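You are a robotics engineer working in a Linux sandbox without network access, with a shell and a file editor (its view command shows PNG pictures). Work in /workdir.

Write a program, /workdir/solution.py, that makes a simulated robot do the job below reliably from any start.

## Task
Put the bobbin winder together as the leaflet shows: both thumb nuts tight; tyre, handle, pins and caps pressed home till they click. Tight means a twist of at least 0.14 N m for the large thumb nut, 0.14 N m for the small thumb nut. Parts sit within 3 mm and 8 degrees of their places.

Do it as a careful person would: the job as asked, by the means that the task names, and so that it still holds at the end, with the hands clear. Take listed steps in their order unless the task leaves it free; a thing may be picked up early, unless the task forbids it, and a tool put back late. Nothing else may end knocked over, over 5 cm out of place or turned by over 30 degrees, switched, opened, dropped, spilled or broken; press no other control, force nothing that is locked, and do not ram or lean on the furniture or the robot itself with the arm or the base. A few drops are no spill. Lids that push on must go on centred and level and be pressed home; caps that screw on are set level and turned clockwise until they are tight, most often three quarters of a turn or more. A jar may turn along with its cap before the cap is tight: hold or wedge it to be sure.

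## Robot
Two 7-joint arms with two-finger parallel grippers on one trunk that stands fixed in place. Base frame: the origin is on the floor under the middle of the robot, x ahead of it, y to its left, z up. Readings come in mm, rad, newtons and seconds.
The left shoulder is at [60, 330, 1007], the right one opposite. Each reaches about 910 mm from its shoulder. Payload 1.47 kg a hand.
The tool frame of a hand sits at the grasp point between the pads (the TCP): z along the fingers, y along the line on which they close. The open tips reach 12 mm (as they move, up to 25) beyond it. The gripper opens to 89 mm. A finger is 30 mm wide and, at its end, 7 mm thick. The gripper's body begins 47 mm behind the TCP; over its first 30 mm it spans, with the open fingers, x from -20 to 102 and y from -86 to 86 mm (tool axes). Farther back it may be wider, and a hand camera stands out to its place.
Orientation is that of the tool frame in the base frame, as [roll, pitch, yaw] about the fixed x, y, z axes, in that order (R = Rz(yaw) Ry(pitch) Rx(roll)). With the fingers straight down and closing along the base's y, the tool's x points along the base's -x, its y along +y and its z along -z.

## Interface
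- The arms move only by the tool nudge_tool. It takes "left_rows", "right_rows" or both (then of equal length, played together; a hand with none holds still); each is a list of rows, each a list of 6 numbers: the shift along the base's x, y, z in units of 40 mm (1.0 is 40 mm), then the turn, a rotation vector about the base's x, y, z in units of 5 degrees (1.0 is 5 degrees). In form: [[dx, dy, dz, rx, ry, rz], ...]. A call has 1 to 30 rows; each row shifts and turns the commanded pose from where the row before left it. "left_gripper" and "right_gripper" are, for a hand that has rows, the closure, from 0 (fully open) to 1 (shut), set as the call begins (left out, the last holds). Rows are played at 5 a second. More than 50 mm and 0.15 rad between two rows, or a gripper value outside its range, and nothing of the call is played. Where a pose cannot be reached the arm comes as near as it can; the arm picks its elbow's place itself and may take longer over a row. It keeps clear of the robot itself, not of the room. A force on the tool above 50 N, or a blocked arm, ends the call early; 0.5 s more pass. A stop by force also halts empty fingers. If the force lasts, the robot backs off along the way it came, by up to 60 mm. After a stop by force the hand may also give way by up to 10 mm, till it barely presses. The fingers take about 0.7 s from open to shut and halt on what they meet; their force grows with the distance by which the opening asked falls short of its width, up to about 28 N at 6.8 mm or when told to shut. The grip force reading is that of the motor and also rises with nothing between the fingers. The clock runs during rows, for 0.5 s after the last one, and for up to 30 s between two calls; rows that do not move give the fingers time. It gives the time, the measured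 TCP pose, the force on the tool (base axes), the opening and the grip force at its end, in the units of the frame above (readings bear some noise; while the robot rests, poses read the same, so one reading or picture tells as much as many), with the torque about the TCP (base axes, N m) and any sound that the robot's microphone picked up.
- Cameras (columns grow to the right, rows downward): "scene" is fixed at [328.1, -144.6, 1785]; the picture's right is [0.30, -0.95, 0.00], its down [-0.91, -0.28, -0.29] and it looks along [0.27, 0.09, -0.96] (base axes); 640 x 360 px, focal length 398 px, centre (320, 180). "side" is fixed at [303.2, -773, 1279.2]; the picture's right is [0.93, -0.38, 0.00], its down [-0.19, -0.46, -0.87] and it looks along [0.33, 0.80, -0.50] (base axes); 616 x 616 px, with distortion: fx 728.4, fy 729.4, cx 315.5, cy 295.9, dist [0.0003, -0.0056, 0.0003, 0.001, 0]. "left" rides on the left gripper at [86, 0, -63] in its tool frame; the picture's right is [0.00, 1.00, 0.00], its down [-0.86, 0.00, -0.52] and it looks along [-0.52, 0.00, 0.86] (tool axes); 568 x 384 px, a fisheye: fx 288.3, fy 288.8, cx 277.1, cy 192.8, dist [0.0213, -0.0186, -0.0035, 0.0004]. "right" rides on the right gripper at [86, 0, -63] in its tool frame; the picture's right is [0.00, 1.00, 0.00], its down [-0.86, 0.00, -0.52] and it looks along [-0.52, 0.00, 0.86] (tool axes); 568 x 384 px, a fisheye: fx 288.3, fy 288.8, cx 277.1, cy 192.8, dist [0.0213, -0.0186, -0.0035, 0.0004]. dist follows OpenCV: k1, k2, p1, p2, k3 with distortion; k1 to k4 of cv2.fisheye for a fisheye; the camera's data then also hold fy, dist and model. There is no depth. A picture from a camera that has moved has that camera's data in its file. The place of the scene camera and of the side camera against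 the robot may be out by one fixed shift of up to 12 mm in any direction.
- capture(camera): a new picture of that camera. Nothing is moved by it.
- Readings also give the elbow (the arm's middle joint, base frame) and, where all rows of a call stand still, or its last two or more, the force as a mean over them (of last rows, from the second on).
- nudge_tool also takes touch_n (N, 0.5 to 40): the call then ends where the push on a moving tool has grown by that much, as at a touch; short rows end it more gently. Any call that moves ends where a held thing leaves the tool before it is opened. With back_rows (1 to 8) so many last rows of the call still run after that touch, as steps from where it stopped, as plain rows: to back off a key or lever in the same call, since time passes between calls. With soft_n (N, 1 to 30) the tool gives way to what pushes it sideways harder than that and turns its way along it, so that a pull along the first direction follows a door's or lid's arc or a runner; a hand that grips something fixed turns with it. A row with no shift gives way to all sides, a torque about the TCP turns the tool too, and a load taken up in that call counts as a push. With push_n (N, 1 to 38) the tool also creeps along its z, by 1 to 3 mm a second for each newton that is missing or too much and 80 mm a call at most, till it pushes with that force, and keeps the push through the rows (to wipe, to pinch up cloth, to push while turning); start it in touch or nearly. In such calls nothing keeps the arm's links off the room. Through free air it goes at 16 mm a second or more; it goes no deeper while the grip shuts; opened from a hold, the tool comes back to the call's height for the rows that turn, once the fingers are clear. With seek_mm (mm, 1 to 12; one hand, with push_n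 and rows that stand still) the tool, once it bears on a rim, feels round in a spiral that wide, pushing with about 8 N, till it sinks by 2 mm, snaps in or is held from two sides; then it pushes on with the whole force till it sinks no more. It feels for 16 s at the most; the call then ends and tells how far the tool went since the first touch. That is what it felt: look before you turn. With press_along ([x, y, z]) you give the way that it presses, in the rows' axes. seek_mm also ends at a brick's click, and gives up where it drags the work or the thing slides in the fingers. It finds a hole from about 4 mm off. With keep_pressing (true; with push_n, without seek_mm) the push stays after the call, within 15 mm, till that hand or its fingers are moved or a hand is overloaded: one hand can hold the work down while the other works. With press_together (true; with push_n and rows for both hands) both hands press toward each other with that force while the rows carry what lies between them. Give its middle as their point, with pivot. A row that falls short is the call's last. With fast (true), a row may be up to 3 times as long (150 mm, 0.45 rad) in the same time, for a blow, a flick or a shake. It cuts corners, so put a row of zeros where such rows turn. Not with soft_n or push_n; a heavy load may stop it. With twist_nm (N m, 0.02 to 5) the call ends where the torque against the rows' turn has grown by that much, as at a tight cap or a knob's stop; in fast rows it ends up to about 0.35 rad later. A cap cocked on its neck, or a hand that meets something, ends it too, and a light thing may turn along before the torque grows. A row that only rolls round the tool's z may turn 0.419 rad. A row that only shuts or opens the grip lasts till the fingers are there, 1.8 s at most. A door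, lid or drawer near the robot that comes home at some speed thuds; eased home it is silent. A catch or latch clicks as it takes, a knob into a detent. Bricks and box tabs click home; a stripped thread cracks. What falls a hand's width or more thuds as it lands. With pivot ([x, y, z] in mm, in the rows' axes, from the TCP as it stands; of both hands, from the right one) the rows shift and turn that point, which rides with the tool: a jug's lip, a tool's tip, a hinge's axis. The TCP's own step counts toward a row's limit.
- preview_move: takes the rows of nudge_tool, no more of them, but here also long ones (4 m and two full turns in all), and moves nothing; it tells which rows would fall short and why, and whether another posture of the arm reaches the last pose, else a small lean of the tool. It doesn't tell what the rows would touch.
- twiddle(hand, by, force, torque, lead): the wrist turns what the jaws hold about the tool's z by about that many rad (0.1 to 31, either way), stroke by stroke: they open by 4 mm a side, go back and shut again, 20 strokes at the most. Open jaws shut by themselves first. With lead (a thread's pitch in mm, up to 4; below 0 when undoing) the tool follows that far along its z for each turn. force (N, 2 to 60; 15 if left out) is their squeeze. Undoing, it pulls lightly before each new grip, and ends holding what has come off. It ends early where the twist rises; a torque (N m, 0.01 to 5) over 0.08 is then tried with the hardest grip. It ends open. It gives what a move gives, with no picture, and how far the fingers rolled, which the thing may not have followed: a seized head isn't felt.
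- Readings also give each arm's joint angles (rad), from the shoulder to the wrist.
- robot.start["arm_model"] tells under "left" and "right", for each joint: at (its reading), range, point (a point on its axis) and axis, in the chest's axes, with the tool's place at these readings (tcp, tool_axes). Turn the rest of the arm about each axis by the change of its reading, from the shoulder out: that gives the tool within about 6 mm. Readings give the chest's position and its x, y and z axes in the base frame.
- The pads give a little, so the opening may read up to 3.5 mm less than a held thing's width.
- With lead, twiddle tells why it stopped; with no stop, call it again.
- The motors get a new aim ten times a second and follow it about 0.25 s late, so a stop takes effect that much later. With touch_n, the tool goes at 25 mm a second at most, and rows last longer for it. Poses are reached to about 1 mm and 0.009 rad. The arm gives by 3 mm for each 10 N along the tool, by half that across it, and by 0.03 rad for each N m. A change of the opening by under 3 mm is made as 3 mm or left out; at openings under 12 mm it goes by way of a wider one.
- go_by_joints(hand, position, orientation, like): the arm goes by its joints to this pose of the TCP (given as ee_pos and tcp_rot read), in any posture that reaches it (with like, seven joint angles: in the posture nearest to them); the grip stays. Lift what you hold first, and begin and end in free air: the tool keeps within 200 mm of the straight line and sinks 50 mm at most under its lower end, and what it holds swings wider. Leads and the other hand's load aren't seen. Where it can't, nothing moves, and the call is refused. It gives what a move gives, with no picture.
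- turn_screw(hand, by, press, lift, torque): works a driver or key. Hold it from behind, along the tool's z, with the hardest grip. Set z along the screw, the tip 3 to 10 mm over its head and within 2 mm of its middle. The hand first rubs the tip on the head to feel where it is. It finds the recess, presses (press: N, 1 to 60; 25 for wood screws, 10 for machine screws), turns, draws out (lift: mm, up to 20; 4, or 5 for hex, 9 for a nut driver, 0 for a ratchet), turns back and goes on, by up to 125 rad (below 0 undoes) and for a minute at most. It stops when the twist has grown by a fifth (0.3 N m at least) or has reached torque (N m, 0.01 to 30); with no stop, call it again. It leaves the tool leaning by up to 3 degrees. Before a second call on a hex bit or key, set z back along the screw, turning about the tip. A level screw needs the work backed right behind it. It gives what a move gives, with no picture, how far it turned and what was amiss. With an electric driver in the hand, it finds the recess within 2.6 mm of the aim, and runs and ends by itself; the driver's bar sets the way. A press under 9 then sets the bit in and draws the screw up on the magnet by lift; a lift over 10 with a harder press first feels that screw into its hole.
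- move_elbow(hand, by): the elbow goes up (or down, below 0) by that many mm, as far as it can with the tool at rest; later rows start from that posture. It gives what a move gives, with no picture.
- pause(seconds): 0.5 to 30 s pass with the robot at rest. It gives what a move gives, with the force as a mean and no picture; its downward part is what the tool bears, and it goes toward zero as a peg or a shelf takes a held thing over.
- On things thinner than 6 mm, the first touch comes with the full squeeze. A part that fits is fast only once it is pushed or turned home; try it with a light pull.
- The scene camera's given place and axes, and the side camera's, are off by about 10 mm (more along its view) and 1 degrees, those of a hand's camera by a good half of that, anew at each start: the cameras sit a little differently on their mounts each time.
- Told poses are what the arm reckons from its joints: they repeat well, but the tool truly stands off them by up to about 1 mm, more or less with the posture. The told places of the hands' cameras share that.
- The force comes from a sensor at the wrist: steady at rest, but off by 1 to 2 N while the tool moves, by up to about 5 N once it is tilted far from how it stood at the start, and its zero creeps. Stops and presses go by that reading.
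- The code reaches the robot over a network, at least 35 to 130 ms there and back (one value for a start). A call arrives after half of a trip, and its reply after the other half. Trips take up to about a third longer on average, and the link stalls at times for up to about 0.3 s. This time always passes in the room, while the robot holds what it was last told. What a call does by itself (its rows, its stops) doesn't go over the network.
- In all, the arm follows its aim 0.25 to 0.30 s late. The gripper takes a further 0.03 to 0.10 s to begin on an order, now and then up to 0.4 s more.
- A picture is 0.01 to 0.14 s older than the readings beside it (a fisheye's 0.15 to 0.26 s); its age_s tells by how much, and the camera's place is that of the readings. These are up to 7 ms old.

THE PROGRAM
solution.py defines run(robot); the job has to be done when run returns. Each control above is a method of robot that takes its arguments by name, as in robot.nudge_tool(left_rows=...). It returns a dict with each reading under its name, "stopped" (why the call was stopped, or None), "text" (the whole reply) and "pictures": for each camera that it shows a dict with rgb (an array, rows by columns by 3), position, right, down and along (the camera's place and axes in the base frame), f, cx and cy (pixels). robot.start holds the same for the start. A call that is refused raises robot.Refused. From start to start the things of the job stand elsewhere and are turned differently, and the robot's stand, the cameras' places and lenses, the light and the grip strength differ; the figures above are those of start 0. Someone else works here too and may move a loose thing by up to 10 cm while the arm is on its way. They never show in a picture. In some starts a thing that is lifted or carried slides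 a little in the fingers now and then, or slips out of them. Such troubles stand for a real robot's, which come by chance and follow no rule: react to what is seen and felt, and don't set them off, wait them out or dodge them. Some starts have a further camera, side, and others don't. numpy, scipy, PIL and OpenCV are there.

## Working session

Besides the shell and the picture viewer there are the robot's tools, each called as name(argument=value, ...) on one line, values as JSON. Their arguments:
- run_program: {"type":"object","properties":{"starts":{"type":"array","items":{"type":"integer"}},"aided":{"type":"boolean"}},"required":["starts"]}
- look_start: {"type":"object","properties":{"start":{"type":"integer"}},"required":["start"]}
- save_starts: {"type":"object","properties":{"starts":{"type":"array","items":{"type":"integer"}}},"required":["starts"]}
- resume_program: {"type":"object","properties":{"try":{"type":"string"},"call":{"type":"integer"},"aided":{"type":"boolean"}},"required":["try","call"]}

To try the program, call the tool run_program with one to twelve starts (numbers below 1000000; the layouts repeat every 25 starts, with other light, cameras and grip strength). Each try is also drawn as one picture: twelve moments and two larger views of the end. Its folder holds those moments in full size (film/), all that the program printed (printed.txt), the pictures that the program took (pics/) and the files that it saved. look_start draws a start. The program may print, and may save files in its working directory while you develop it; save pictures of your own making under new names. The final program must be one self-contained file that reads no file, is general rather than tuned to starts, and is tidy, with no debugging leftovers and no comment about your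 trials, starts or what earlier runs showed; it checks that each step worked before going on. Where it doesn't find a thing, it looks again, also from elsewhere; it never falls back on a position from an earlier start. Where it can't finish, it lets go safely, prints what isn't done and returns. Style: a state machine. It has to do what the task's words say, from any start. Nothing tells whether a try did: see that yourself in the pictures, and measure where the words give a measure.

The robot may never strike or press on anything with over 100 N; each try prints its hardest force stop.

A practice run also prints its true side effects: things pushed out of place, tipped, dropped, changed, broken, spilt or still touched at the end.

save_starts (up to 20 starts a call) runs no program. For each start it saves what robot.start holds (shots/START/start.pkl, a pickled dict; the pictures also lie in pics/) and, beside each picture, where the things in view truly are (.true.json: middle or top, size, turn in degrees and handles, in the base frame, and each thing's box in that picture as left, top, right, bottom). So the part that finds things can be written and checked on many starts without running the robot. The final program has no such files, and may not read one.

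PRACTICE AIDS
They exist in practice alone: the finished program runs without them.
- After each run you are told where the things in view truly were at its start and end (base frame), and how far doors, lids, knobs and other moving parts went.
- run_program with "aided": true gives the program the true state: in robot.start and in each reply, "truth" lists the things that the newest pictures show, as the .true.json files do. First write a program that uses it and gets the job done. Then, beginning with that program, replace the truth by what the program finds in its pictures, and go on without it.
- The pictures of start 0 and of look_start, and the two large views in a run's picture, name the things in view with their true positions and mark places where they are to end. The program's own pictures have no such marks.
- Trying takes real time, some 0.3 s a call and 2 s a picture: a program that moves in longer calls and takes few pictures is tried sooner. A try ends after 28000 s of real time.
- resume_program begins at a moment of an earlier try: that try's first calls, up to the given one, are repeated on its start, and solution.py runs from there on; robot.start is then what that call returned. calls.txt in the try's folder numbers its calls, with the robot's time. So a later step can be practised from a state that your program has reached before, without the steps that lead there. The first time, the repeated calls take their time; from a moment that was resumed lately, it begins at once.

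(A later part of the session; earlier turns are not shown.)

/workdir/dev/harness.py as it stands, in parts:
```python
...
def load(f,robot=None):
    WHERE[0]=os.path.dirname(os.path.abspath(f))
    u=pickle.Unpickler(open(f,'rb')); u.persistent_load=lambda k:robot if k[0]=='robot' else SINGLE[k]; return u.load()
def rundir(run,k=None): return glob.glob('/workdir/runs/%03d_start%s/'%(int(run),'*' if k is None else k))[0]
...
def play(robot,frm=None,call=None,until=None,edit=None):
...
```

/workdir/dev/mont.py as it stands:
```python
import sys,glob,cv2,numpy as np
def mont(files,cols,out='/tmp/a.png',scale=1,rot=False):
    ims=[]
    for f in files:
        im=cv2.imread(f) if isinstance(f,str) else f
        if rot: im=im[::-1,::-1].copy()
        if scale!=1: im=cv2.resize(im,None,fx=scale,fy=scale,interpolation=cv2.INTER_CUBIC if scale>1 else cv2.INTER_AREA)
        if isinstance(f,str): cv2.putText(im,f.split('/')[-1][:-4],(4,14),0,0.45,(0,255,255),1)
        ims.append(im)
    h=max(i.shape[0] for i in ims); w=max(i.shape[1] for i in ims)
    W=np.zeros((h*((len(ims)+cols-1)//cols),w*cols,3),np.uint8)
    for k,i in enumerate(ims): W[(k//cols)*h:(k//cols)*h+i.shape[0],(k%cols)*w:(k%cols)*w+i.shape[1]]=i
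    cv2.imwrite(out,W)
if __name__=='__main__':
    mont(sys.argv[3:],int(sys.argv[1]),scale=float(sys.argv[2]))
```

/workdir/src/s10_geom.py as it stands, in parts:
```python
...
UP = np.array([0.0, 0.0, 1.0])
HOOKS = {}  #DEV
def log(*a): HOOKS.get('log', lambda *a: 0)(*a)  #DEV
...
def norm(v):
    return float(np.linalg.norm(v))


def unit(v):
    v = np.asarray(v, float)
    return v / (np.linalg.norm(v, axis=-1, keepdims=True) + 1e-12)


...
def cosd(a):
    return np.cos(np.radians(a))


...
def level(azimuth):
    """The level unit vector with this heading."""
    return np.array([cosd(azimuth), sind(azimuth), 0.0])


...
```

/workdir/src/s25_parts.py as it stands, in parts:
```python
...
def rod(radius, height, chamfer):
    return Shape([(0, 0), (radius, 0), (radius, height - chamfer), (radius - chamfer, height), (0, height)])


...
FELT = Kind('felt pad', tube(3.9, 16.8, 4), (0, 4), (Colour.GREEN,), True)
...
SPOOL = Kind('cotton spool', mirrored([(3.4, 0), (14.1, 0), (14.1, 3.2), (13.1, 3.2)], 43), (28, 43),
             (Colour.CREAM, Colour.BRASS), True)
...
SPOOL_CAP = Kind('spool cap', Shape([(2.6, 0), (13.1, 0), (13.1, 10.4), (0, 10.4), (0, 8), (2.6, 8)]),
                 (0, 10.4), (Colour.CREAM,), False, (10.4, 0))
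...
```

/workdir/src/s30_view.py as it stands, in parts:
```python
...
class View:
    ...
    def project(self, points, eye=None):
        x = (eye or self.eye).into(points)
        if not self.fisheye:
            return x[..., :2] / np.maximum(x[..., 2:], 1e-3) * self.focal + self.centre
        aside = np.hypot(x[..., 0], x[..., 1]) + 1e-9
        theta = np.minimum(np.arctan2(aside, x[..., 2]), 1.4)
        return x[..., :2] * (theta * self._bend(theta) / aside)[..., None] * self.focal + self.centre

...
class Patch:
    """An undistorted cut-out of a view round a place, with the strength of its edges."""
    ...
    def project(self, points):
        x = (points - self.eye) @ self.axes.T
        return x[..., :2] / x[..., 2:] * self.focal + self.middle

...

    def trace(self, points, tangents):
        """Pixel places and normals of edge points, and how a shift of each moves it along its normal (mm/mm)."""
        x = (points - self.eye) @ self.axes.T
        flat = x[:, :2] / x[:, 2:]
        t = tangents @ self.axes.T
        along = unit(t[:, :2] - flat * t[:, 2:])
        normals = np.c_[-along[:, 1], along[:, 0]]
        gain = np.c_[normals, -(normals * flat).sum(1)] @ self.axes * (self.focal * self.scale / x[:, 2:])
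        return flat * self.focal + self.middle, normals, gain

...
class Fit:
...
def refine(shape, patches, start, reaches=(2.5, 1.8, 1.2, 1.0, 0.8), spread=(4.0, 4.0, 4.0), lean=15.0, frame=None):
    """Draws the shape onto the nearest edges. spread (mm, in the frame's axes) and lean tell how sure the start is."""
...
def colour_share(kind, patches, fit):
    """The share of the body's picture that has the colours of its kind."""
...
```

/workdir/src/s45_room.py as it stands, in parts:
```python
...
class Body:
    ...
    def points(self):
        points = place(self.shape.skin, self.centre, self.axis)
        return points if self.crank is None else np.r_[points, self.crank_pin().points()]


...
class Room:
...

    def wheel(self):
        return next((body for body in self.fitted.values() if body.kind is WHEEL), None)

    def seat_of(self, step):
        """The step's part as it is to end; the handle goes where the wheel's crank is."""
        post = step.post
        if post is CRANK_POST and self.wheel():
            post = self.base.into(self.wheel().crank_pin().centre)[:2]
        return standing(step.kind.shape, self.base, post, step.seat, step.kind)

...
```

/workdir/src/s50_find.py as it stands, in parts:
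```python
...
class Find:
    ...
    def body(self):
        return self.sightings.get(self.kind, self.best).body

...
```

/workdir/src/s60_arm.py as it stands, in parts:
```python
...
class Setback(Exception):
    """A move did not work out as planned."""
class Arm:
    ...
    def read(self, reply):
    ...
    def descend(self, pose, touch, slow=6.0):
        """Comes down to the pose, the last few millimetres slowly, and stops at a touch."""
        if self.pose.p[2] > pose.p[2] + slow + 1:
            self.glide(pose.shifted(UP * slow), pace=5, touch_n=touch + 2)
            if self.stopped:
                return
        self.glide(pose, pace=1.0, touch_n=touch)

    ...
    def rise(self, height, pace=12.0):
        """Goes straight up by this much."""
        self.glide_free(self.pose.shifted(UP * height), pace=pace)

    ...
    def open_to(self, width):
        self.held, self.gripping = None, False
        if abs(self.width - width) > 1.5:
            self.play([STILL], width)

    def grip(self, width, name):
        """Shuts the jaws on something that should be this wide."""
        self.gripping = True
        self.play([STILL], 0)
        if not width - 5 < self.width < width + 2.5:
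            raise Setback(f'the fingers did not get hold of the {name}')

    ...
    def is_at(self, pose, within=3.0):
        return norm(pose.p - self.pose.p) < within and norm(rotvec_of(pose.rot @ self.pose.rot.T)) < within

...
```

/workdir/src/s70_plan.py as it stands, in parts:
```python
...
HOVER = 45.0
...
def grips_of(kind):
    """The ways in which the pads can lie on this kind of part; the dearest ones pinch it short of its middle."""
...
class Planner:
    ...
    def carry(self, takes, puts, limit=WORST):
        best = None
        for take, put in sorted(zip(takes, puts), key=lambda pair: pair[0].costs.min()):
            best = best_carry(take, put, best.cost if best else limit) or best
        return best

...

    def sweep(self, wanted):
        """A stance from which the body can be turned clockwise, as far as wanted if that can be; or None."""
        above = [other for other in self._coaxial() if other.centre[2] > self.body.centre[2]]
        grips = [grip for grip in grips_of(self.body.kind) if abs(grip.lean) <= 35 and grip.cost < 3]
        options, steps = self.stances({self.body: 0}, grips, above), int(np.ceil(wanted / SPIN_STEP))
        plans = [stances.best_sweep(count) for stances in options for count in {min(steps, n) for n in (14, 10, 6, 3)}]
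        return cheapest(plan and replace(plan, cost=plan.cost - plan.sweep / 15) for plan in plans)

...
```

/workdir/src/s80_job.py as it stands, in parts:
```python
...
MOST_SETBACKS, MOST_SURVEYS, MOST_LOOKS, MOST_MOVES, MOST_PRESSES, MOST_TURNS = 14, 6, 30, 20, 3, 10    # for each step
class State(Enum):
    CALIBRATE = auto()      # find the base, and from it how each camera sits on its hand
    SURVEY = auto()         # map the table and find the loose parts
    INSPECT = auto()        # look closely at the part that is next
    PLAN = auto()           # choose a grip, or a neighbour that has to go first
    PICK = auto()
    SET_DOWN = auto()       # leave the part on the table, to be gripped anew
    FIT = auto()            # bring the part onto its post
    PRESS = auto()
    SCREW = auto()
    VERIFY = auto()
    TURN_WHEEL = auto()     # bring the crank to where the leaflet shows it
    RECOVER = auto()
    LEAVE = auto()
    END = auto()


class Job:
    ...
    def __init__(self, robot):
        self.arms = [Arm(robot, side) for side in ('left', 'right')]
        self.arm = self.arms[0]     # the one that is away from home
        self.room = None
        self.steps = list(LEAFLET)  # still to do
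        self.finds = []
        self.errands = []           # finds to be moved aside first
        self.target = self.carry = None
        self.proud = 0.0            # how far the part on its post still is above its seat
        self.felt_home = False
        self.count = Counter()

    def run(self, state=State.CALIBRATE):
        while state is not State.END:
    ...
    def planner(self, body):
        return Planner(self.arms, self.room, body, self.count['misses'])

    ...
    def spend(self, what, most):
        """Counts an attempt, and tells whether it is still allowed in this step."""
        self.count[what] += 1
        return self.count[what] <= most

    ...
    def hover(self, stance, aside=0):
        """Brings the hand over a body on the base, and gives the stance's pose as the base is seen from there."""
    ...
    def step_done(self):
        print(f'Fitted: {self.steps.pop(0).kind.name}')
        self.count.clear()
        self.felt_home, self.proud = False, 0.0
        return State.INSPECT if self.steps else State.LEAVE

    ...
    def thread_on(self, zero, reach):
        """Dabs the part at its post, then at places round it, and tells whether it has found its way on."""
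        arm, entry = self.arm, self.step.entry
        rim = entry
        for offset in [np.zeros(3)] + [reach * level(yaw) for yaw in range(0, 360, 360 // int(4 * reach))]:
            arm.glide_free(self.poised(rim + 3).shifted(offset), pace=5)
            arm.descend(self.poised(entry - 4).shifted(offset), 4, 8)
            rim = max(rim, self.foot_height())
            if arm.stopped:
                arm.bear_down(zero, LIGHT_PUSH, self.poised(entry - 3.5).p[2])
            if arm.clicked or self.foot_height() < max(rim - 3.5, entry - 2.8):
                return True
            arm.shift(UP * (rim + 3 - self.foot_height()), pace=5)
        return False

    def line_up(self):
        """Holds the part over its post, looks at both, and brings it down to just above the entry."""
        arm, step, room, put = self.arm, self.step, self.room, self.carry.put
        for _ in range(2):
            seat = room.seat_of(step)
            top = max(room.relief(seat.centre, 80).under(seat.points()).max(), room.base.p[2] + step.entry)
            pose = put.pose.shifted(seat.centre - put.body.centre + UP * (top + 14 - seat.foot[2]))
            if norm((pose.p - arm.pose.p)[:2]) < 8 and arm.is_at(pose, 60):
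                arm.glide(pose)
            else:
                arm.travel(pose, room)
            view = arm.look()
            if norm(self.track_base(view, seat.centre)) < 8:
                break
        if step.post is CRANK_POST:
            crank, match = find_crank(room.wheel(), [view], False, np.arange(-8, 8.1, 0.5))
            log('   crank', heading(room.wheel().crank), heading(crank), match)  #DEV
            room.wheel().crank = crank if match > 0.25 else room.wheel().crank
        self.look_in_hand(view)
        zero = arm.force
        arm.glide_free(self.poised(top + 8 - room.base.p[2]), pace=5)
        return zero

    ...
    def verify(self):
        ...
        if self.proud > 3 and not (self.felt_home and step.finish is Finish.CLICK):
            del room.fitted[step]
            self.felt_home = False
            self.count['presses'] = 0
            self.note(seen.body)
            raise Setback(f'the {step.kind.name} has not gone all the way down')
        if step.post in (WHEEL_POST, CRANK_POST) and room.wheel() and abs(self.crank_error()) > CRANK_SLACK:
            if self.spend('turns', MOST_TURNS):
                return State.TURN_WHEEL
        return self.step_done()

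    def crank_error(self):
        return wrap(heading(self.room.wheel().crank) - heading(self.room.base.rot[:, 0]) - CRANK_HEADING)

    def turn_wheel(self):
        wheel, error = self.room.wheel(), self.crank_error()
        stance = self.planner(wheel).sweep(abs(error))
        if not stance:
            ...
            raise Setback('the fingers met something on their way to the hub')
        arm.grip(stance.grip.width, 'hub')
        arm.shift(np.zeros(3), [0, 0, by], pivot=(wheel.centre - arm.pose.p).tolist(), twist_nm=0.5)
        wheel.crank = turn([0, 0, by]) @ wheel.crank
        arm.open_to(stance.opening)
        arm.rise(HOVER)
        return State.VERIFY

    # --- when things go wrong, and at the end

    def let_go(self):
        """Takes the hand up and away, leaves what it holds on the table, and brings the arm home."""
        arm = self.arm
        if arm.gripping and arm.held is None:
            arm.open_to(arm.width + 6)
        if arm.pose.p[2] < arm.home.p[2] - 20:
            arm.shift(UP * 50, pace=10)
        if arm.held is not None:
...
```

```bash
cd /workdir && python - <<'E'
p='src/s30_view.py'; s=open(p).read()
s=s.replace('''    def trace(self, points, tangents):''','''    def hide(self, points):
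        cv2.fillConvexPoly(self.valid, cv2.convexHull(np.round(self.project(points)).astype(np.int32)), 0)

    def trace(self, points, tangents):''')
open(p,'w').write(s)
p='src/s50_find.py'; s=open(p).read()
s+='''

def find_pin_tip(pin, bare, views):
    """How far aside the tip of the spool pin is, which has play in its socket; this much of it has to be bare."""
    stem, height = rod(2.5, bare, 0.8), pin.shape.height
    patches = [Patch(view, pin.foot + UP * (height - bare / 2), bare / 2 + 14) for view in views]
    axes = [UP] + [unit(UP + 0.035 * level(yaw)) for yaw in range(0, 360, 60)]
    fit = max((refine(stem, patches, Fit(pin.foot + axis * (height - bare / 2), axis), spread=(1, 1, 0.5), lean=2)
               for axis in axes), key=lambda fit: fit.evidence)
    log('   tip', fit.centre + fit.axis * bare / 2 - pin.foot - UP * height, '%.2f' % fit.match)  #DEV
    return (fit.centre + fit.axis * bare / 2 - pin.foot) * [1, 1, 0] * (fit.match > 0.25)


def find_felt(felt, spool, views):
    """How far aside the felt is under the spool."""
    patches = [Patch(view, felt.centre, felt.shape.size + 16) for view in views]
    for patch in patches:
        patch.hide(spool.points()[::20])
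    shifts = [np.zeros(3)] + [9 * level(yaw) for yaw in range(0, 360, 20)]
    fits = [refine(felt.shape, patches, Fit(felt.centre + shift, UP), spread=(2, 2, 0.3), lean=1) for shift in shifts]
    scores = [(fit.evidence + 6) * min(colour_share(FELT, patches, fit) / 0.5, 1) for fit in fits]
    log('   felt', [(norm(fits[i].centre - felt.centre).round(1), round(fits[i].match, 2), round(fits[i].evidence), round(colour_share(FELT, patches, fits[i]), 2)) for i in (0, max(range(len(fits)), key=lambda i: scores[i] - 99 * (norm(fits[i].centre - felt.centre) < 5)))])  #DEV
    return (fits[np.argmax(scores)].centre - felt.centre) * [1, 1, 0]
'''
open(p,'w').write(s)
E
cat > dev/t22.py <<'E'
import sys; sys.path.insert(0,'/workdir/dev')
from harness import *
HOOKS['log']=lambda *a: print(*a,end=' ')
for run in sys.argv[1:]:
  for d in sorted(glob.glob('/workdir/runs/%03d_start*/'%int(run)),key=lambda s:int(s.split('start')[-1][:-1])):
    last={}
    for f in sorted(glob.glob(d+'ck/verify_*.pkl')):
        room,step,seat,views=load(f); last[step.kind]=(room,step,seat,views)
    if SPOOL_CAP not in last: continue
    print(d[-8:],end='')
    for kind in (SPOOL,SPOOL_CAP):
        room,step,seat,views=last[kind]; b={x.kind:x for x in room.fitted.values()}
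        find_felt(b[FELT],b[SPOOL],views)
    print()
E
python dev/t22.py 24 26 29
```

```text
_start1/Traceback (most recent call last):
  File "/workdir/dev/t22.py", line 13, in <module>
    find_felt(b[FELT],b[SPOOL],views)
    ~~~~~~~~~^^^^^^^^^^^^^^^^^^^^^^^^
  File "/workdir/src/s50_find.py", line 348, in find_felt
    log('   felt', [(norm(fits[i].centre - felt.centre).round(1), round(fits[i].match, 2), round(fits[i].evidence), round(colour_share(FELT, patches, fits[i]), 2)) for i in (0, max(range(len(fits)), key=lambda i: scores[i] - 99 * (norm(fits[i].centre - felt.centre) < 5)))])  #DEV
                     ^^^^^^^^^^^^^^^^^^^^^^^^^^^^^^^^^^^^^^^^
AttributeError: 'float' object has no attribute 'round'
```

```bash
cd /workdir && sed -i 's/(norm(fits\[i\].centre - felt.centre).round(1),/(round(norm(fits[i].centre - felt.centre), 1),/' src/s50_find.py && python dev/t22.py 24 26 29; cat src/s10_geom.py | sed -n 1,45p
```

```text
_start1/   felt [(0.6, 0.5, 19, 0.39), (8.6, 0.17, -6, 0.09)]    felt [(0.5, 0.5, 20, 0.49), (9.0, 0.16, -6, 0.13)] 
_start2/   felt [(0.4, 0.47, 17, 0.32), (9.5, 0.24, -2, 0.12)]    felt [(0.5, 0.59, 27, 0.28), (9.1, 0.22, -3, 0.13)] 
_start3/   felt [(1.1, 0.51, 20, 0.31), (7.7, 0.21, -4, 0.1)]    felt [(1.3, 0.51, 20, 0.29), (8.4, 0.23, -2, 0.08)] 
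_start4/   felt [(0.7, 0.59, 27, 0.4), (9.5, 0.24, -2, 0.11)]    felt [(0.7, 0.63, 32, 0.4), (9.2, 0.25, -2, 0.11)] 
_start5/   felt [(0.5, 0.48, 17, 0.34), (7.3, 0.19, -5, 0.13)]    felt [(1.2, 0.51, 20, 0.32), (8.3, 0.19, -5, 0.07)] 
_start6/   felt [(0.1, 0.49, 18, 0.33), (8.7, 0.19, -5, 0.14)]    felt [(0.3, 0.49, 18, 0.31), (9.3, 0.21, -4, 0.08)] 
_start7/   felt [(0.6, 0.48, 17, 0.36), (8.5, 0.19, -5, 0.11)]    felt [(0.7, 0.44, 14, 0.36), (9.9, 0.24, -2, 0.09)] 
_start8/   felt [(0.5, 0.49, 18, 0.36), (9.5, 0.24, -2, 0.1)]    felt [(0.0, 0.48, 17, 0.4), (9.0, 0.23, -3, 0.09)] 
start10/   felt [(1.0, 0.58, 26, 0.4), (9.9, 0.22, -3, 0.12)]    felt [(0.7, 0.57, 26, 0.37), (8.5, 0.21, -4, 0.13)] 
start11/   felt [(0.8, 0.55, 24, 0.34), (7.8, 0.24, -2, 0.2)]    felt [(0.3, 0.56, 25, 0.31), (6.6, 0.26, -1, 0.17)] 
start25/   felt [(0.9, 0.58, 26, 0.43), (8.1, 0.26, -1, 0.22)]    felt [(0.8, 0.58, 26, 0.41), (7.8, 0.27, 0, 0.19)] 
start26/   felt [(0.3, 0.59, 28, 0.46), (8.8, 0.22, -4, 0.11)]    felt [(0.3, 0.57, 26, 0.44), (8.3, 0.23, -3, 0.1)] 
start27/   felt [(0.4, 0.57, 25, 0.36), (8.6, 0.15, -7, 0.12)]    felt [(0.9, 0.47, 17, 0.36), (9.9, 0.21, -4, 0.11)] 
start28/   felt [(1.9, 0.12, -14, 0.16), (11.1, 0.35, 5, 0.56)]    felt [(2.1, 0.13, -14, 0.26), (11.1, 0.63, 22, 0.64)] 
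start29/   felt [(0.8, 0.59, 27, 0.37), (9.4, 0.21, -4, 0.16)]    felt [(0.8, 0.58, 27, 0.35), (9.0, 0.23, -2, 0.15)] 
start30/   felt [(0.1, 0.49, 19, 0.41), (8.5, 0.25, -2, 0.19)]    felt [(0.1, 0.56, 25, 0.38), (8.5, 0.27, 0, 0.16)] 
start31/   felt [(1.0, 0.67, 34, 0.37), (8.9, 0.25, -1, 0.15)]    felt [(0.3, 0.62, 30, 0.34), (9.5, 0.25, -1, 0.13)] 
start32/   felt [(0.8, 0.54, 22, 0.35), (9.7, 0.24, -2, 0.11)]    felt [(0.8, 0.54, 22, 0.34), (9.1, 0.22, -3, 0.11)] 
start33/   felt [(0.9, 0.44, 14, 0.33), (8.6, 0.21, -4, 0.09)]    felt [(1.1, 0.45, 15, 0.32), (8.3, 0.22, -3, 0.08)] 
start34/   felt [(0.7, 0.49, 19, 0.38), (7.6, 0.21, -4, 0.11)]    felt [(0.8, 0.51, 21, 0.33), (8.7, 0.25, -1, 0.08)] 
start35/   felt [(1.6, 0.47, 17, 0.32), (8.6, 0.19, -5, 0.09)]    felt [(1.0, 0.47, 17, 0.29), (8.3, 0.2, -4, 0.1)] 
start36/   felt [(0.5, 0.5, 19, 0.35), (8.1, 0.23, -3, 0.18)]    felt [(1.0, 0.5, 20, 0.31), (8.9, 0.26, -1, 0.14)] 
import copy
import itertools
import re
from collections import Counter
from dataclasses import dataclass, replace
from enum import Enum, auto
from functools import cache, cached_property, lru_cache

import cv2
import numpy as np
from scipy import ndimage
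from scipy.optimize import least_squares, linear_sum_assignment
from scipy.spatial.transform import Rotation

# ----------------------------------------------------------------------------
# Geometry (mm and degrees, unless a name says otherwise)
# ----------------------------------------------------------------------------

UP = np.array([0.0, 0.0, 1.0])
HOOKS = {}  #DEV
def log(*a): HOOKS.get('log', lambda *a: 0)(*a)  #DEV
def show(*a): HOOKS.get('show', lambda *a: 0)(*a)  #DEV


def norm(v):
    return float(np.linalg.norm(v))


def unit(v):
    v = np.asarray(v, float)
    return v / (np.linalg.norm(v, axis=-1, keepdims=True) + 1e-12)


def cross(a, b):
    return np.stack([a[..., 1] * b[..., 2] - a[..., 2] * b[..., 1],
                     a[..., 2] * b[..., 0] - a[..., 0] * b[..., 2],
                     a[..., 0] * b[..., 1] - a[..., 1] * b[..., 0]], -1)


def sind(a):
    return np.sin(np.radians(a))


def cosd(a):
    return np.cos(np.radians(a))
```

```bash
cd /workdir && python - <<'E'
p='src/s45_room.py'; s=open(p).read()
s=s.replace('''    def wheel(self):
        return next((body for body in self.fitted.values() if body.kind is WHEEL), None)
''','''    def part(self, kind):
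        """The fitted part of this kind, or None."""
        return next((body for body in self.fitted.values() if body.kind is kind), None)
''').replace('self.wheel()','self.part(WHEEL)')
open(p,'w').write(s)
p='src/s70_plan.py'; s=open(p).read()
s=s.replace('''    def sweep(self, wanted):''','''    def squeeze(self, shift):
        """A stance whose jaws take in the body, though it has this shift, and close along that; or None."""
        gaps = ((norm(shift) + 3, 0.0),)
        options = self.stances({self.body: 0}, [replace(grip, gaps=gaps) for grip in grips_of(self.body.kind)])
        for stances in options:
            stances.costs[:, np.abs(stances.frames[:, :, 1] @ unit(shift)) < cosd(20)] = np.inf
        plan = self.carry(options, [None] * len(options))
        return plan and plan.take

    def sweep(self, wanted):''')
open(p,'w').write(s)
p='src/s80_job.py'; s=open(p).read()
s=s.replace('room.wheel()','room.part(WHEEL)')
s=s.replace('''    RECOVER = auto()
''','''    CENTRE_FELT = auto()    # push the felt back, if it has slid out from under the spool
    RECOVER = auto()
''')
s=s.replace('''        self.felt_home = False
        self.count = Counter()
''','''        self.felt_home = False
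        self.pin_lean = self.felt_shift = np.zeros(3)
        self.count = Counter()
''')
s=s.replace('''        rim = entry
        for offset in [np.zeros(3)] + [reach * level(yaw) for yaw in range(0, 360, 360 // int(4 * reach))]:
''','''        rim, aim = entry, self.pin_lean * (self.step.post is SPOOL_SOCKET)
        for offset in [aim] + [aim + reach * level(yaw) for yaw in range(0, 360, 360 // int(4 * reach))]:
''')
s=s.replace('''                return State.TURN_WHEEL
        return self.step_done()
''','''                return State.TURN_WHEEL
        if step.post is SPOOL_SOCKET:
            self.pin_lean = find_pin_tip(room.part(SPOOL_PIN), 9 if room.part(SPOOL) else 50, views)
            if room.part(SPOOL):
                self.felt_shift = find_felt(room.part(FELT), room.part(SPOOL), views)
                if norm(self.felt_shift) > 3 and self.spend('squeezes', MOST_PRESSES):
                    return State.CENTRE_FELT
        return self.step_done()
''')
s=s.replace('''    # --- when things go wrong, and at the end
''','''    def centre_felt(self):
        stance = self.planner(self.room.part(FELT)).squeeze(self.felt_shift)
        if not stance:
            raise Setback('the fingers cannot get at the felt pad')
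        log('  squeeze', stance)  #DEV
        pose, arm = self.hover(stance), self.arm
        arm.descend(pose, 4)
        if not arm.is_at(pose, 2.5):
            raise Setback('the fingers met something on their way to the felt pad')
        arm.grip(stance.grip.width, FELT.name)
        arm.open_to(stance.opening)
        arm.rise(HOVER)
        return State.VERIFY

    # --- when things go wrong, and at the end
''')
open(p,'w').write(s)
E
grep -n "wheel()" src/*.py dev/harness.py
cat > solution.py <<'E'
import sys; sys.path.insert(0,'/workdir/dev')
from harness import *
def run(robot):
    def edit(job,state): job.pin_lean=job.felt_shift=np.zeros(3)
    play(robot,frm=(29,28),call=1333,edit=edit)
E
python - <<'E'
import sys; sys.path.insert(0,'/workdir/dev')
from harness import *
job,state=load(glob.glob(rundir(29,28)+'ck/1333_*')[0])
for y in range(0,180,20):
    t=time.time(); print(y,job.planner(job.room.part(FELT)).squeeze(11*level(y)),round(time.time()-t,1))
E
```

```text
0 [l l25 to-79 y0 top o62 c2.4] 0.5
20 [l l15 to-41 y0 top o62 c2.5] 0.3
40 [l l15 to-41 y0 top o62 c2.5] 0.3
60 [l l10 to-3 y0 top o62 c2.4] 0.3
80 [l l10 to-3 y0 top o62 c2.4] 0.3
100 [l l10 to4 y0 top o62 c2.4] 0.3
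120 [l l10 to27 y0 top o62 c2.4] 0.2
140 [l l10 to49 y0 top o62 c2.5] 0.2
160 [l l15 to64 y0 low o62 c2.8] 0.2
```

resume_program(try="029_start28", call=1333)

```text
start 28: the program ran to its end; ended at 2329 s after 316 calls; force stops 0; side effects: none; picture: runs/036_start28/film.png
truly, at the start (base frame, mm): brass spacer middle [613.0, -12.0, 745.0], turned 63.0 degrees; brass spacer middle [830.0, 112.0, 745.0], turned 41.0 degrees; bobbin spindle middle [623.0, 107.0, 761.0], turned -121.0 degrees; brass bobbin middle [594.0, -350.0, 746.0], turned 106.0 degrees; drive wheel middle [720.0, -304.0, 761.0], turned -160.0 degrees; tension disc middle [598.0, 289.0, 758.0], turned -88.0 degrees; tension disc middle [596.0, 349.0, 758.0], turned -88.0 degrees; tension spring middle [747.0, 321.0, 754.0], turned 114.0 degrees; felt pad middle [672.0, 306.0, 758.0], turned -88.0 degrees; cotton spool middle [765.0, 379.0, 769.0], turned -88.0 degrees; rubber tyre middle [522.0, -289.0, 744.0], turned -13.0 degrees; bobbin cap middle [672.0, -160.0, 755.0], turned -90.0 degrees; large thumb nut middle [679.0, -394.0, 747.0], turned -112.0 degrees; crank handle middle [609.0, 60.0, 748.0], turned -99.0 degrees; small thumb nut middle [634.0, 543.0, 746.0], turned -7.0 degrees; spool pin middle [781.0, 250.0, 751.0], turned -29.0 degrees
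truly, at the end (base frame, mm): brass spacer middle [737.0, 91.0, 761.0], turned 71.0 degrees; bobbin spindle middle [737.0, 91.0, 787.0], turned -137.0 degrees; brass bobbin middle [737.0, 91.0, 793.0], turned 136.0 degrees; drive wheel middle [737.0, 31.0, 779.0], turned -90.0 degrees; tension disc middle [705.0, 148.0, 773.0], turned 99.0 degrees; tension disc middle [705.0, 148.0, 768.0], turned -13.0 degrees; tension spring middle [705.0, 148.0, 782.0], turned 25.0 degrees; felt pad middle [769.0, 173.0, 780.0], turned -19.0 degrees; cotton spool middle [765.0, 182.0, 803.0], turned -109.0 degrees; rubber tyre middle [737.0, 91.0, 773.0], turned 16.0 degrees; bobbin cap middle [737.0, 91.0, 808.0], turned -100.0 degrees; large thumb nut middle [737.0, 30.0, 798.0], turned -65.0 degrees; crank handle middle [737.0, -2.0, 796.0], turned -166.0 degrees; small thumb nut middle [705.0, 148.0, 794.0], turned -14.0 degrees; spool pin middle [765.0, 182.0, 796.0], turned 167.0 degrees; spool cap middle [764.0, 183.0, 832.0], turned -119.0 degrees
```

```bash
cd /workdir; f=$(ls -d runs/* | tail -1)/out.txt; cut -c1-170 $f | head -70
```

```text
VERIFY #1333 cotton spool t=0 cpu=0
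    #1335 tcp [ 29.1  92.8 135.8] F [-0.6  1.  -0.5] w 0.0  
   base 56 [737.1   90.14 755.82] 0.05
   on post [(0.8, 2, 0.64, 0.71), (0.8, 2, 0.64, 0.71)]
   tip [ 1.15 -1.43 -0.11] 0.33
   felt [(2.2, 0.11, -15, 0.14), (10.5, 0.36, 5, 0.59)]
CENTRE_FELT #1342 cotton spool t=1895 cpu=1
  squeeze [l l10 to19 y0 top o61 c2.4]
   base 61 [737.    90.23 755.82] 0.09
    #1350 tcp [26.2 91.4 47.4] F [-0.2  1.1 -0.4] w 61.2 {'touch_n': 6} 
    #1351 tcp [26.7 91.6 42.5] F [-0.4  0.6 -0.3] w 61.2 {'touch_n': 4} 
    #1352 tcp [26.2 84.7 44.9] F [-0.8 -4.8  1.6] w 40.0  
Setback in CENTRE_FELT: the fingers did not get hold of the felt pad
RECOVER #1352 cotton spool t=1914 cpu=2
VERIFY #1356 cotton spool t=1920 cpu=2
    #1357 tcp [-336.   390.5  266. ] F [ 0.   0.5 -0.8] w 0.0  
   base 60 [737.26  90.4  755.82] 0.03
   on post [(0.7, 2, 0.64, 0.67), (0.7, 2, 0.64, 0.67)]
   tip [ 0.43 -0.82  0.  ] 0.43
   felt [(0.9, 0.07, -19, 0.33), (9.0, 0.52, 16, 0.58)]
CENTRE_FELT #1365 cotton spool t=1930 cpu=3
  squeeze [l l10 to27 y0 top o58 c2.8]
   base 63 [737.09  90.41 755.82] 0.08
    #1373 tcp [26.7 91.1 49.3] F [-0.5  0.8 -0.6] w 58.0 {'touch_n': 6} 
    #1374 tcp [26.5 91.4 44.2] F [-0.8  0.6 -0.5] w 58.0 {'touch_n': 4} 
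    #1375 tcp [26.9 84.9 46.2] F [ 0.8 -4.1  0. ] w 39.2  
Setback in CENTRE_FELT: the fingers did not get hold of the felt pad
RECOVER #1375 cotton spool t=1948 cpu=3
VERIFY #1379 cotton spool t=1954 cpu=4
    #1380 tcp [-336.3  389.9  266.3] F [-0.3  1.  -0.1] w 0.0  
   base 36 [737.09  90.41 755.82] 0.08
   on post [(0.4, 2, 0.67, 0.7), (0.4, 2, 0.67, 0.7)]
   tip [-1.03  1.52  0.21] 0.40
   felt [(3.1, 0.19, -8, 0.5), (9.1, 0.54, 15, 0.68)]
CENTRE_FELT #1389 cotton spool t=1968 cpu=4
  squeeze [l l10 to12 y0 top o58 c2.9]
   base 52 [737.2   90.43 755.82] 0.12
    #1396 tcp [23.8 91.8 47.3] F [ 0.1  0.6 -0.5] w 58.0 {'touch_n': 6} 
    #1397 tcp [22.6 92.2 41.6] F [-0.2  0.8 -0.7] w 58.0 {'touch_n': 4} 
    #1398 tcp [22.3 85.2 43.1] F [-0.2 -4.5  1.3] w 38.5  
Setback in CENTRE_FELT: the fingers did not get hold of the felt pad
RECOVER #1398 cotton spool t=1985 cpu=5
VERIFY #1402 cotton spool t=1991 cpu=5
    #1403 tcp [-336.3  390.6  266.3] F [-0.2  0.5 -0.5] w 0.0  
   base 54 [737.27  90.3  755.82] 0.1
   on post [(0.5, 3, 0.66, 0.68), (0.5, 3, 0.66, 0.68)]
   tip [-0.89  2.84  0.07] 0.38
   felt [(2.6, 0.21, -6, 0.44), (9.5, 0.55, 16, 0.62)]
Fitted: cotton spool
INSPECT #1412 bobbin cap t=2005 cpu=6
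    #1414 tcp [-337.5 -570.2  265.8] F [ 0.3 -0.6 -0.3] w 0.0  
   seen bobbin cap [ 671.9 -160.1  755.5] moved [-0.1  0.3  0.2] tilt 0 hd -1 m 0.73 c 0.66 bobbin_cap:45
PLAN #1424 bobbin cap t=2021 cpu=6
PICK #1424 bobbin cap t=2021 cpu=7
  carry 3.1 grip 1.7 [l l25 to24 y0 top o24 c0.9] [l l25 to-3 y0 top o24 c0.5]
   hover [ 0.24 -0.13 -0.  ] 0.58 29
    #1432 tcp [ -68.6 -249.9   28.2] F [-0.1  0.5 -0.4] w 24.1 {'touch_n': 6} 
    #1433 tcp [ -67.2 -249.5   23.5] F [-0.3  0.9 -0.6] w 24.1 {'touch_n': 4} 
    #1434 tcp [ -67.3 -249.6   23.6] F [-0.2  0.7 -0.3] w 15.5  
FIT #1435 bobbin cap t=2040 cpu=7
   base 83 [737.04  89.99 755.82] 0.13
   held [ 0.33 -0.19  0.01] 0.3 m 0.59 slid [ 0.27 -0.15 -0.28] 1.1 m 0.61
    #1443 foot [-0.4  0.6 48.2] F [-0.1  0.6 -0.2] w 15.5 {'touch_n': 4} 
    #1444 foot [ 0.   0.5 45.7] F [-0.1  1.   0.4] w 15.5 {'touch_n': 4} stopped in row 8 (left hand): TOUCH
    #1446 foot [ 0.4  0.8 45.5] F [-1.2  0.8  6. ] w 15.5  
    #1447 foot [ 0.3  0.8 45.4] F [-0.2  1.   9.5] w 15.5  
    #1448 foot [ 0.3  0.7 45.4] F [-0.1  0.8 13.4] w 15.5  
    #1449 foot [ 0.6  1.  45.2] F [-0.6  0.4 17.4] w 15.5  
    #1450 foot [ 0.6  1.  45.1] F [-0.3  0.8 21.4] w 15.5  
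    #1451 foot [ 0.7  1.1 45. ] F [-0.5  0.7 23.8] w 15.1  
```

```bash
cd /workdir; ls; wc -l src/*; cat solution.py; cat dev/harness.py
```

```text
dev
pics
runs
shots
solution.py
src
start0
      0 src/__pycache__
    120 src/s10_geom.py
    137 src/s20_shape.py
    135 src/s25_parts.py
    248 src/s30_view.py
    172 src/s35_base.py
    104 src/s40_kin.py
    175 src/s45_room.py
    349 src/s50_find.py
    222 src/s60_arm.py
    376 src/s70_plan.py
    644 src/s80_job.py
   2682 total
import sys; sys.path.insert(0,'/workdir/dev')
from harness import *
def run(robot):
    def edit(job,state): job.pin_lean=job.felt_shift=np.zeros(3)
    play(robot,frm=(29,28),call=1333,edit=edit)
import sys,os,glob,pickle,time,traceback; sys.path[:0]=['/workdir/src','/workdir/dev']
import s10_geom, s80_job
from s80_job import *
from draw import overlay
from mont import mont
np.set_printoptions(precision=2,suppress=True,linewidth=250,legacy='1.25')
SINGLE={('k',k.name):k for k in KINDS}; SINGLE.update({('s',k.name):k.shape for k in KINDS}); SINGLE.update({('t',i):s for i,s in enumerate(LEAFLET)})
SINGLE.update({('f',i):s for i,s in enumerate([*FIXTURES.values(),PEG,SOCKET,BOSS])})
IDS={id(v):k for k,v in SINGLE.items()}
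class Pk(pickle.Pickler):
    def persistent_id(s,o):
        if id(o) in IDS: return IDS[id(o)]
        if isinstance(o,Spy): return ('robot',0)
    def reducer_override(s,o):
        if isinstance(o,View): d=dict(vars(o)); d['rgb']=None; d['mask']=None; return (revive,(d,))
        return NotImplemented
def revive(d):
    v=View.__new__(View); v.__dict__.update(d); f=glob.glob(WHERE[0]+'/../'+v.file+'.png'); v.rgb=cv2.imread(f[0])[...,::-1].copy() if f else None; return v
WHERE=['.']
def dump(o,f): Pk(open(f,'wb')).dump(o)
def load(f,robot=None):
    WHERE[0]=os.path.dirname(os.path.abspath(f))
    u=pickle.Unpickler(open(f,'rb')); u.persistent_load=lambda k:robot if k[0]=='robot' else SINGLE[k]; return u.load()
def rundir(run,k=None): return glob.glob('/workdir/runs/%03d_start%s/'%(int(run),'*' if k is None else k))[0]
def st_repr(st):
    z=st.pose.rot[:,2]; return '[%s l%.0f to%.0f y%.0f %s o%.0f c%.1f]'%(st.arm.side[0],angle(z,-UP),wrap(heading(z)-st.arm.joints.azimuth(st.pose.p)),np.degrees(np.arcsin(st.pose.rot[2,1])),'top' if st.pose.rot[2,0]>=0 else 'low',st.opening,st.cost)
Stance.__repr__=st_repr
class Spy:
    def __init__(s,robot,n=0): s.robot=robot; s.start=robot.start; s.Refused=robot.Refused; s.n=n; s.job=None; s.clock=0; s.truth={}
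    def do(s,name,a):
        try: return getattr(s.robot,name)(**a)
        except s.Refused as e: print('    REFUSED',name,e); raise
    def __getattr__(s,name):
        def call(**a):
            r=s.do(name,a); s.n+=1; s.clock=r.get('clock',s.clock)
            ex=' '.join(l for l in r['text'].split('\n') if l and not l.startswith(('left_','right_','clock','chest','left joints','right joints')))
            ex=re.sub(r'stops so far: \d+ ?','',ex); ex=ex.replace('the force on the tool changed by as much as was asked','TOUCH').split('; the commanded')[0][:200]
            if name=='nudge_tool':
                h='left' if 'left_rows' in a else 'right'; opts={k:v for k,v in a.items() if k in('touch_n','push_n','twist_nm')}
                if opts or ex or a.get(h+'_gripper')==1 or abs(r[h+'_wrist_force'][2])>4.5:
                    arm=[x for x in s.job.arms if x.side==h][0]; P=Pose(np.array(r[h+'_ee_pos'])+arm.offset,Rotation.from_euler('xyz',r[h+'_tcp_rot']).as_matrix())
                    w=s.job.room.base.into(arm.held.moved(P).foot if arm.held else P.p) if s.job.room else P.p
                    print('    #%d'%s.n,'foot' if arm.held else 'tcp',w.round(1),'F',np.round(r[h+'_wrist_force'],1),'w',r[h+'_gripper_width'],opts or '',ex)
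            elif ex and name!='capture': print('    #%d'%s.n,name,ex)
            return r
        return call
def play(robot,frm=None,call=None,until=None,edit=None):
    sys.stdout=open('out.txt','w',1); spy=Spy(robot,call or 0); ims=[]; t0=time.process_time(); os.makedirs('ck',exist_ok=True)
    if frm is None: job,state=Job(spy),State.CALIBRATE
    else:
        job,state=load(sorted(glob.glob(rundir(*frm)+'ck/%04d_*.pkl'%call))[0],spy)
        for a in job.arms: a.read(robot.start); vars(a).setdefault("lost",None)
    spy.job=job
    look=Arm.look
    os.makedirs('v',exist_ok=True)
    def looking(a): v=look(a); v.file='v/%04d'%spy.n; cv2.imwrite(v.file+'.png',v.rgb[...,::-1]); return v
    Arm.look=looking
    def show_(patch,shape,fit,text,extra=''):
        ims.append(overlay(patch,[(shape,fit)],170,'%d %s %s\n%s'%(spy.n,text,'%.2f'%fit.match if hasattr(fit,'match') else '',extra))); mont(ims,10,'fits.png')
    def state_(job,state):
        print('%s #%d %s t=%.0f cpu=%.0f'%(state.name,spy.n,job.steps[0].kind.name if job.steps else '',spy.clock,time.process_time()-t0))
        if not glob.glob('ck/%04d_*'%spy.n): dump((job,state),'ck/%04d_%s.pkl'%(spy.n,state.name))
        if until and until(job,state): raise SystemExit
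    def error_(e):
        if not isinstance(e,Setback): traceback.print_exc(file=sys.stdout); raise SystemExit
    def fs(f): return ' '.join('%s:%.0f'%(k.name.replace(' ','_'),s.score) for k,s in f.sightings.items())
    def survey_(job,views):
        dump((job.room,views),'ck/survey_%04d.pkl'%spy.n)
        for f in job.finds:
            if f.kind or f.best.score>12: print('   find',f.kind and f.kind.name,f.body.centre.round(),'tilt %.0f'%angle(f.body.axis,UP),fs(f))
    def inspect_(job,old,new,views):
        dump((job.room,old,views,job.steps),'ck/inspect_%04d.pkl'%spy.n)
        if new:
            s=new.sightings.get(old.body.kind,new.best); b=s.body; print('   seen',b.kind.name,b.centre.round(1),'moved',(b.centre-old.body.centre).round(1),'tilt %.0f hd %.0f m %.2f c %.2f'%(angle(b.axis,UP),heading(b.axis),s.match,s.colour),fs(new))
        else: b=old.body; print('   nothing at',b.kind.name,b.centre.round())
        for v in views: show_(Patch(v,b.centre,b.shape.size+10),b.shape,b,'insp',b.kind.name)
    def verify_(job,seat,seen,views):
        dump((job.room,job.step,seat,views),'ck/verify_%04d.pkl'%spy.n)
        for v in views: show_(Patch(v,seat.centre,seat.shape.size+10),seat.shape,seen.body,'ver %.2f'%seen.match,seat.kind.name)
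    HOOKS.update(log=print,show=show_,state=state_,error=error_,survey=survey_,inspect=inspect_,verify=verify_)
    if edit: state=edit(job,state) or state
    try: job.run(state)
    except SystemExit: pass
    print('END t=%.0f cpu=%.0f'%(spy.clock,time.process_time()-t0))wc: src/__pycache__: Is a directory
```

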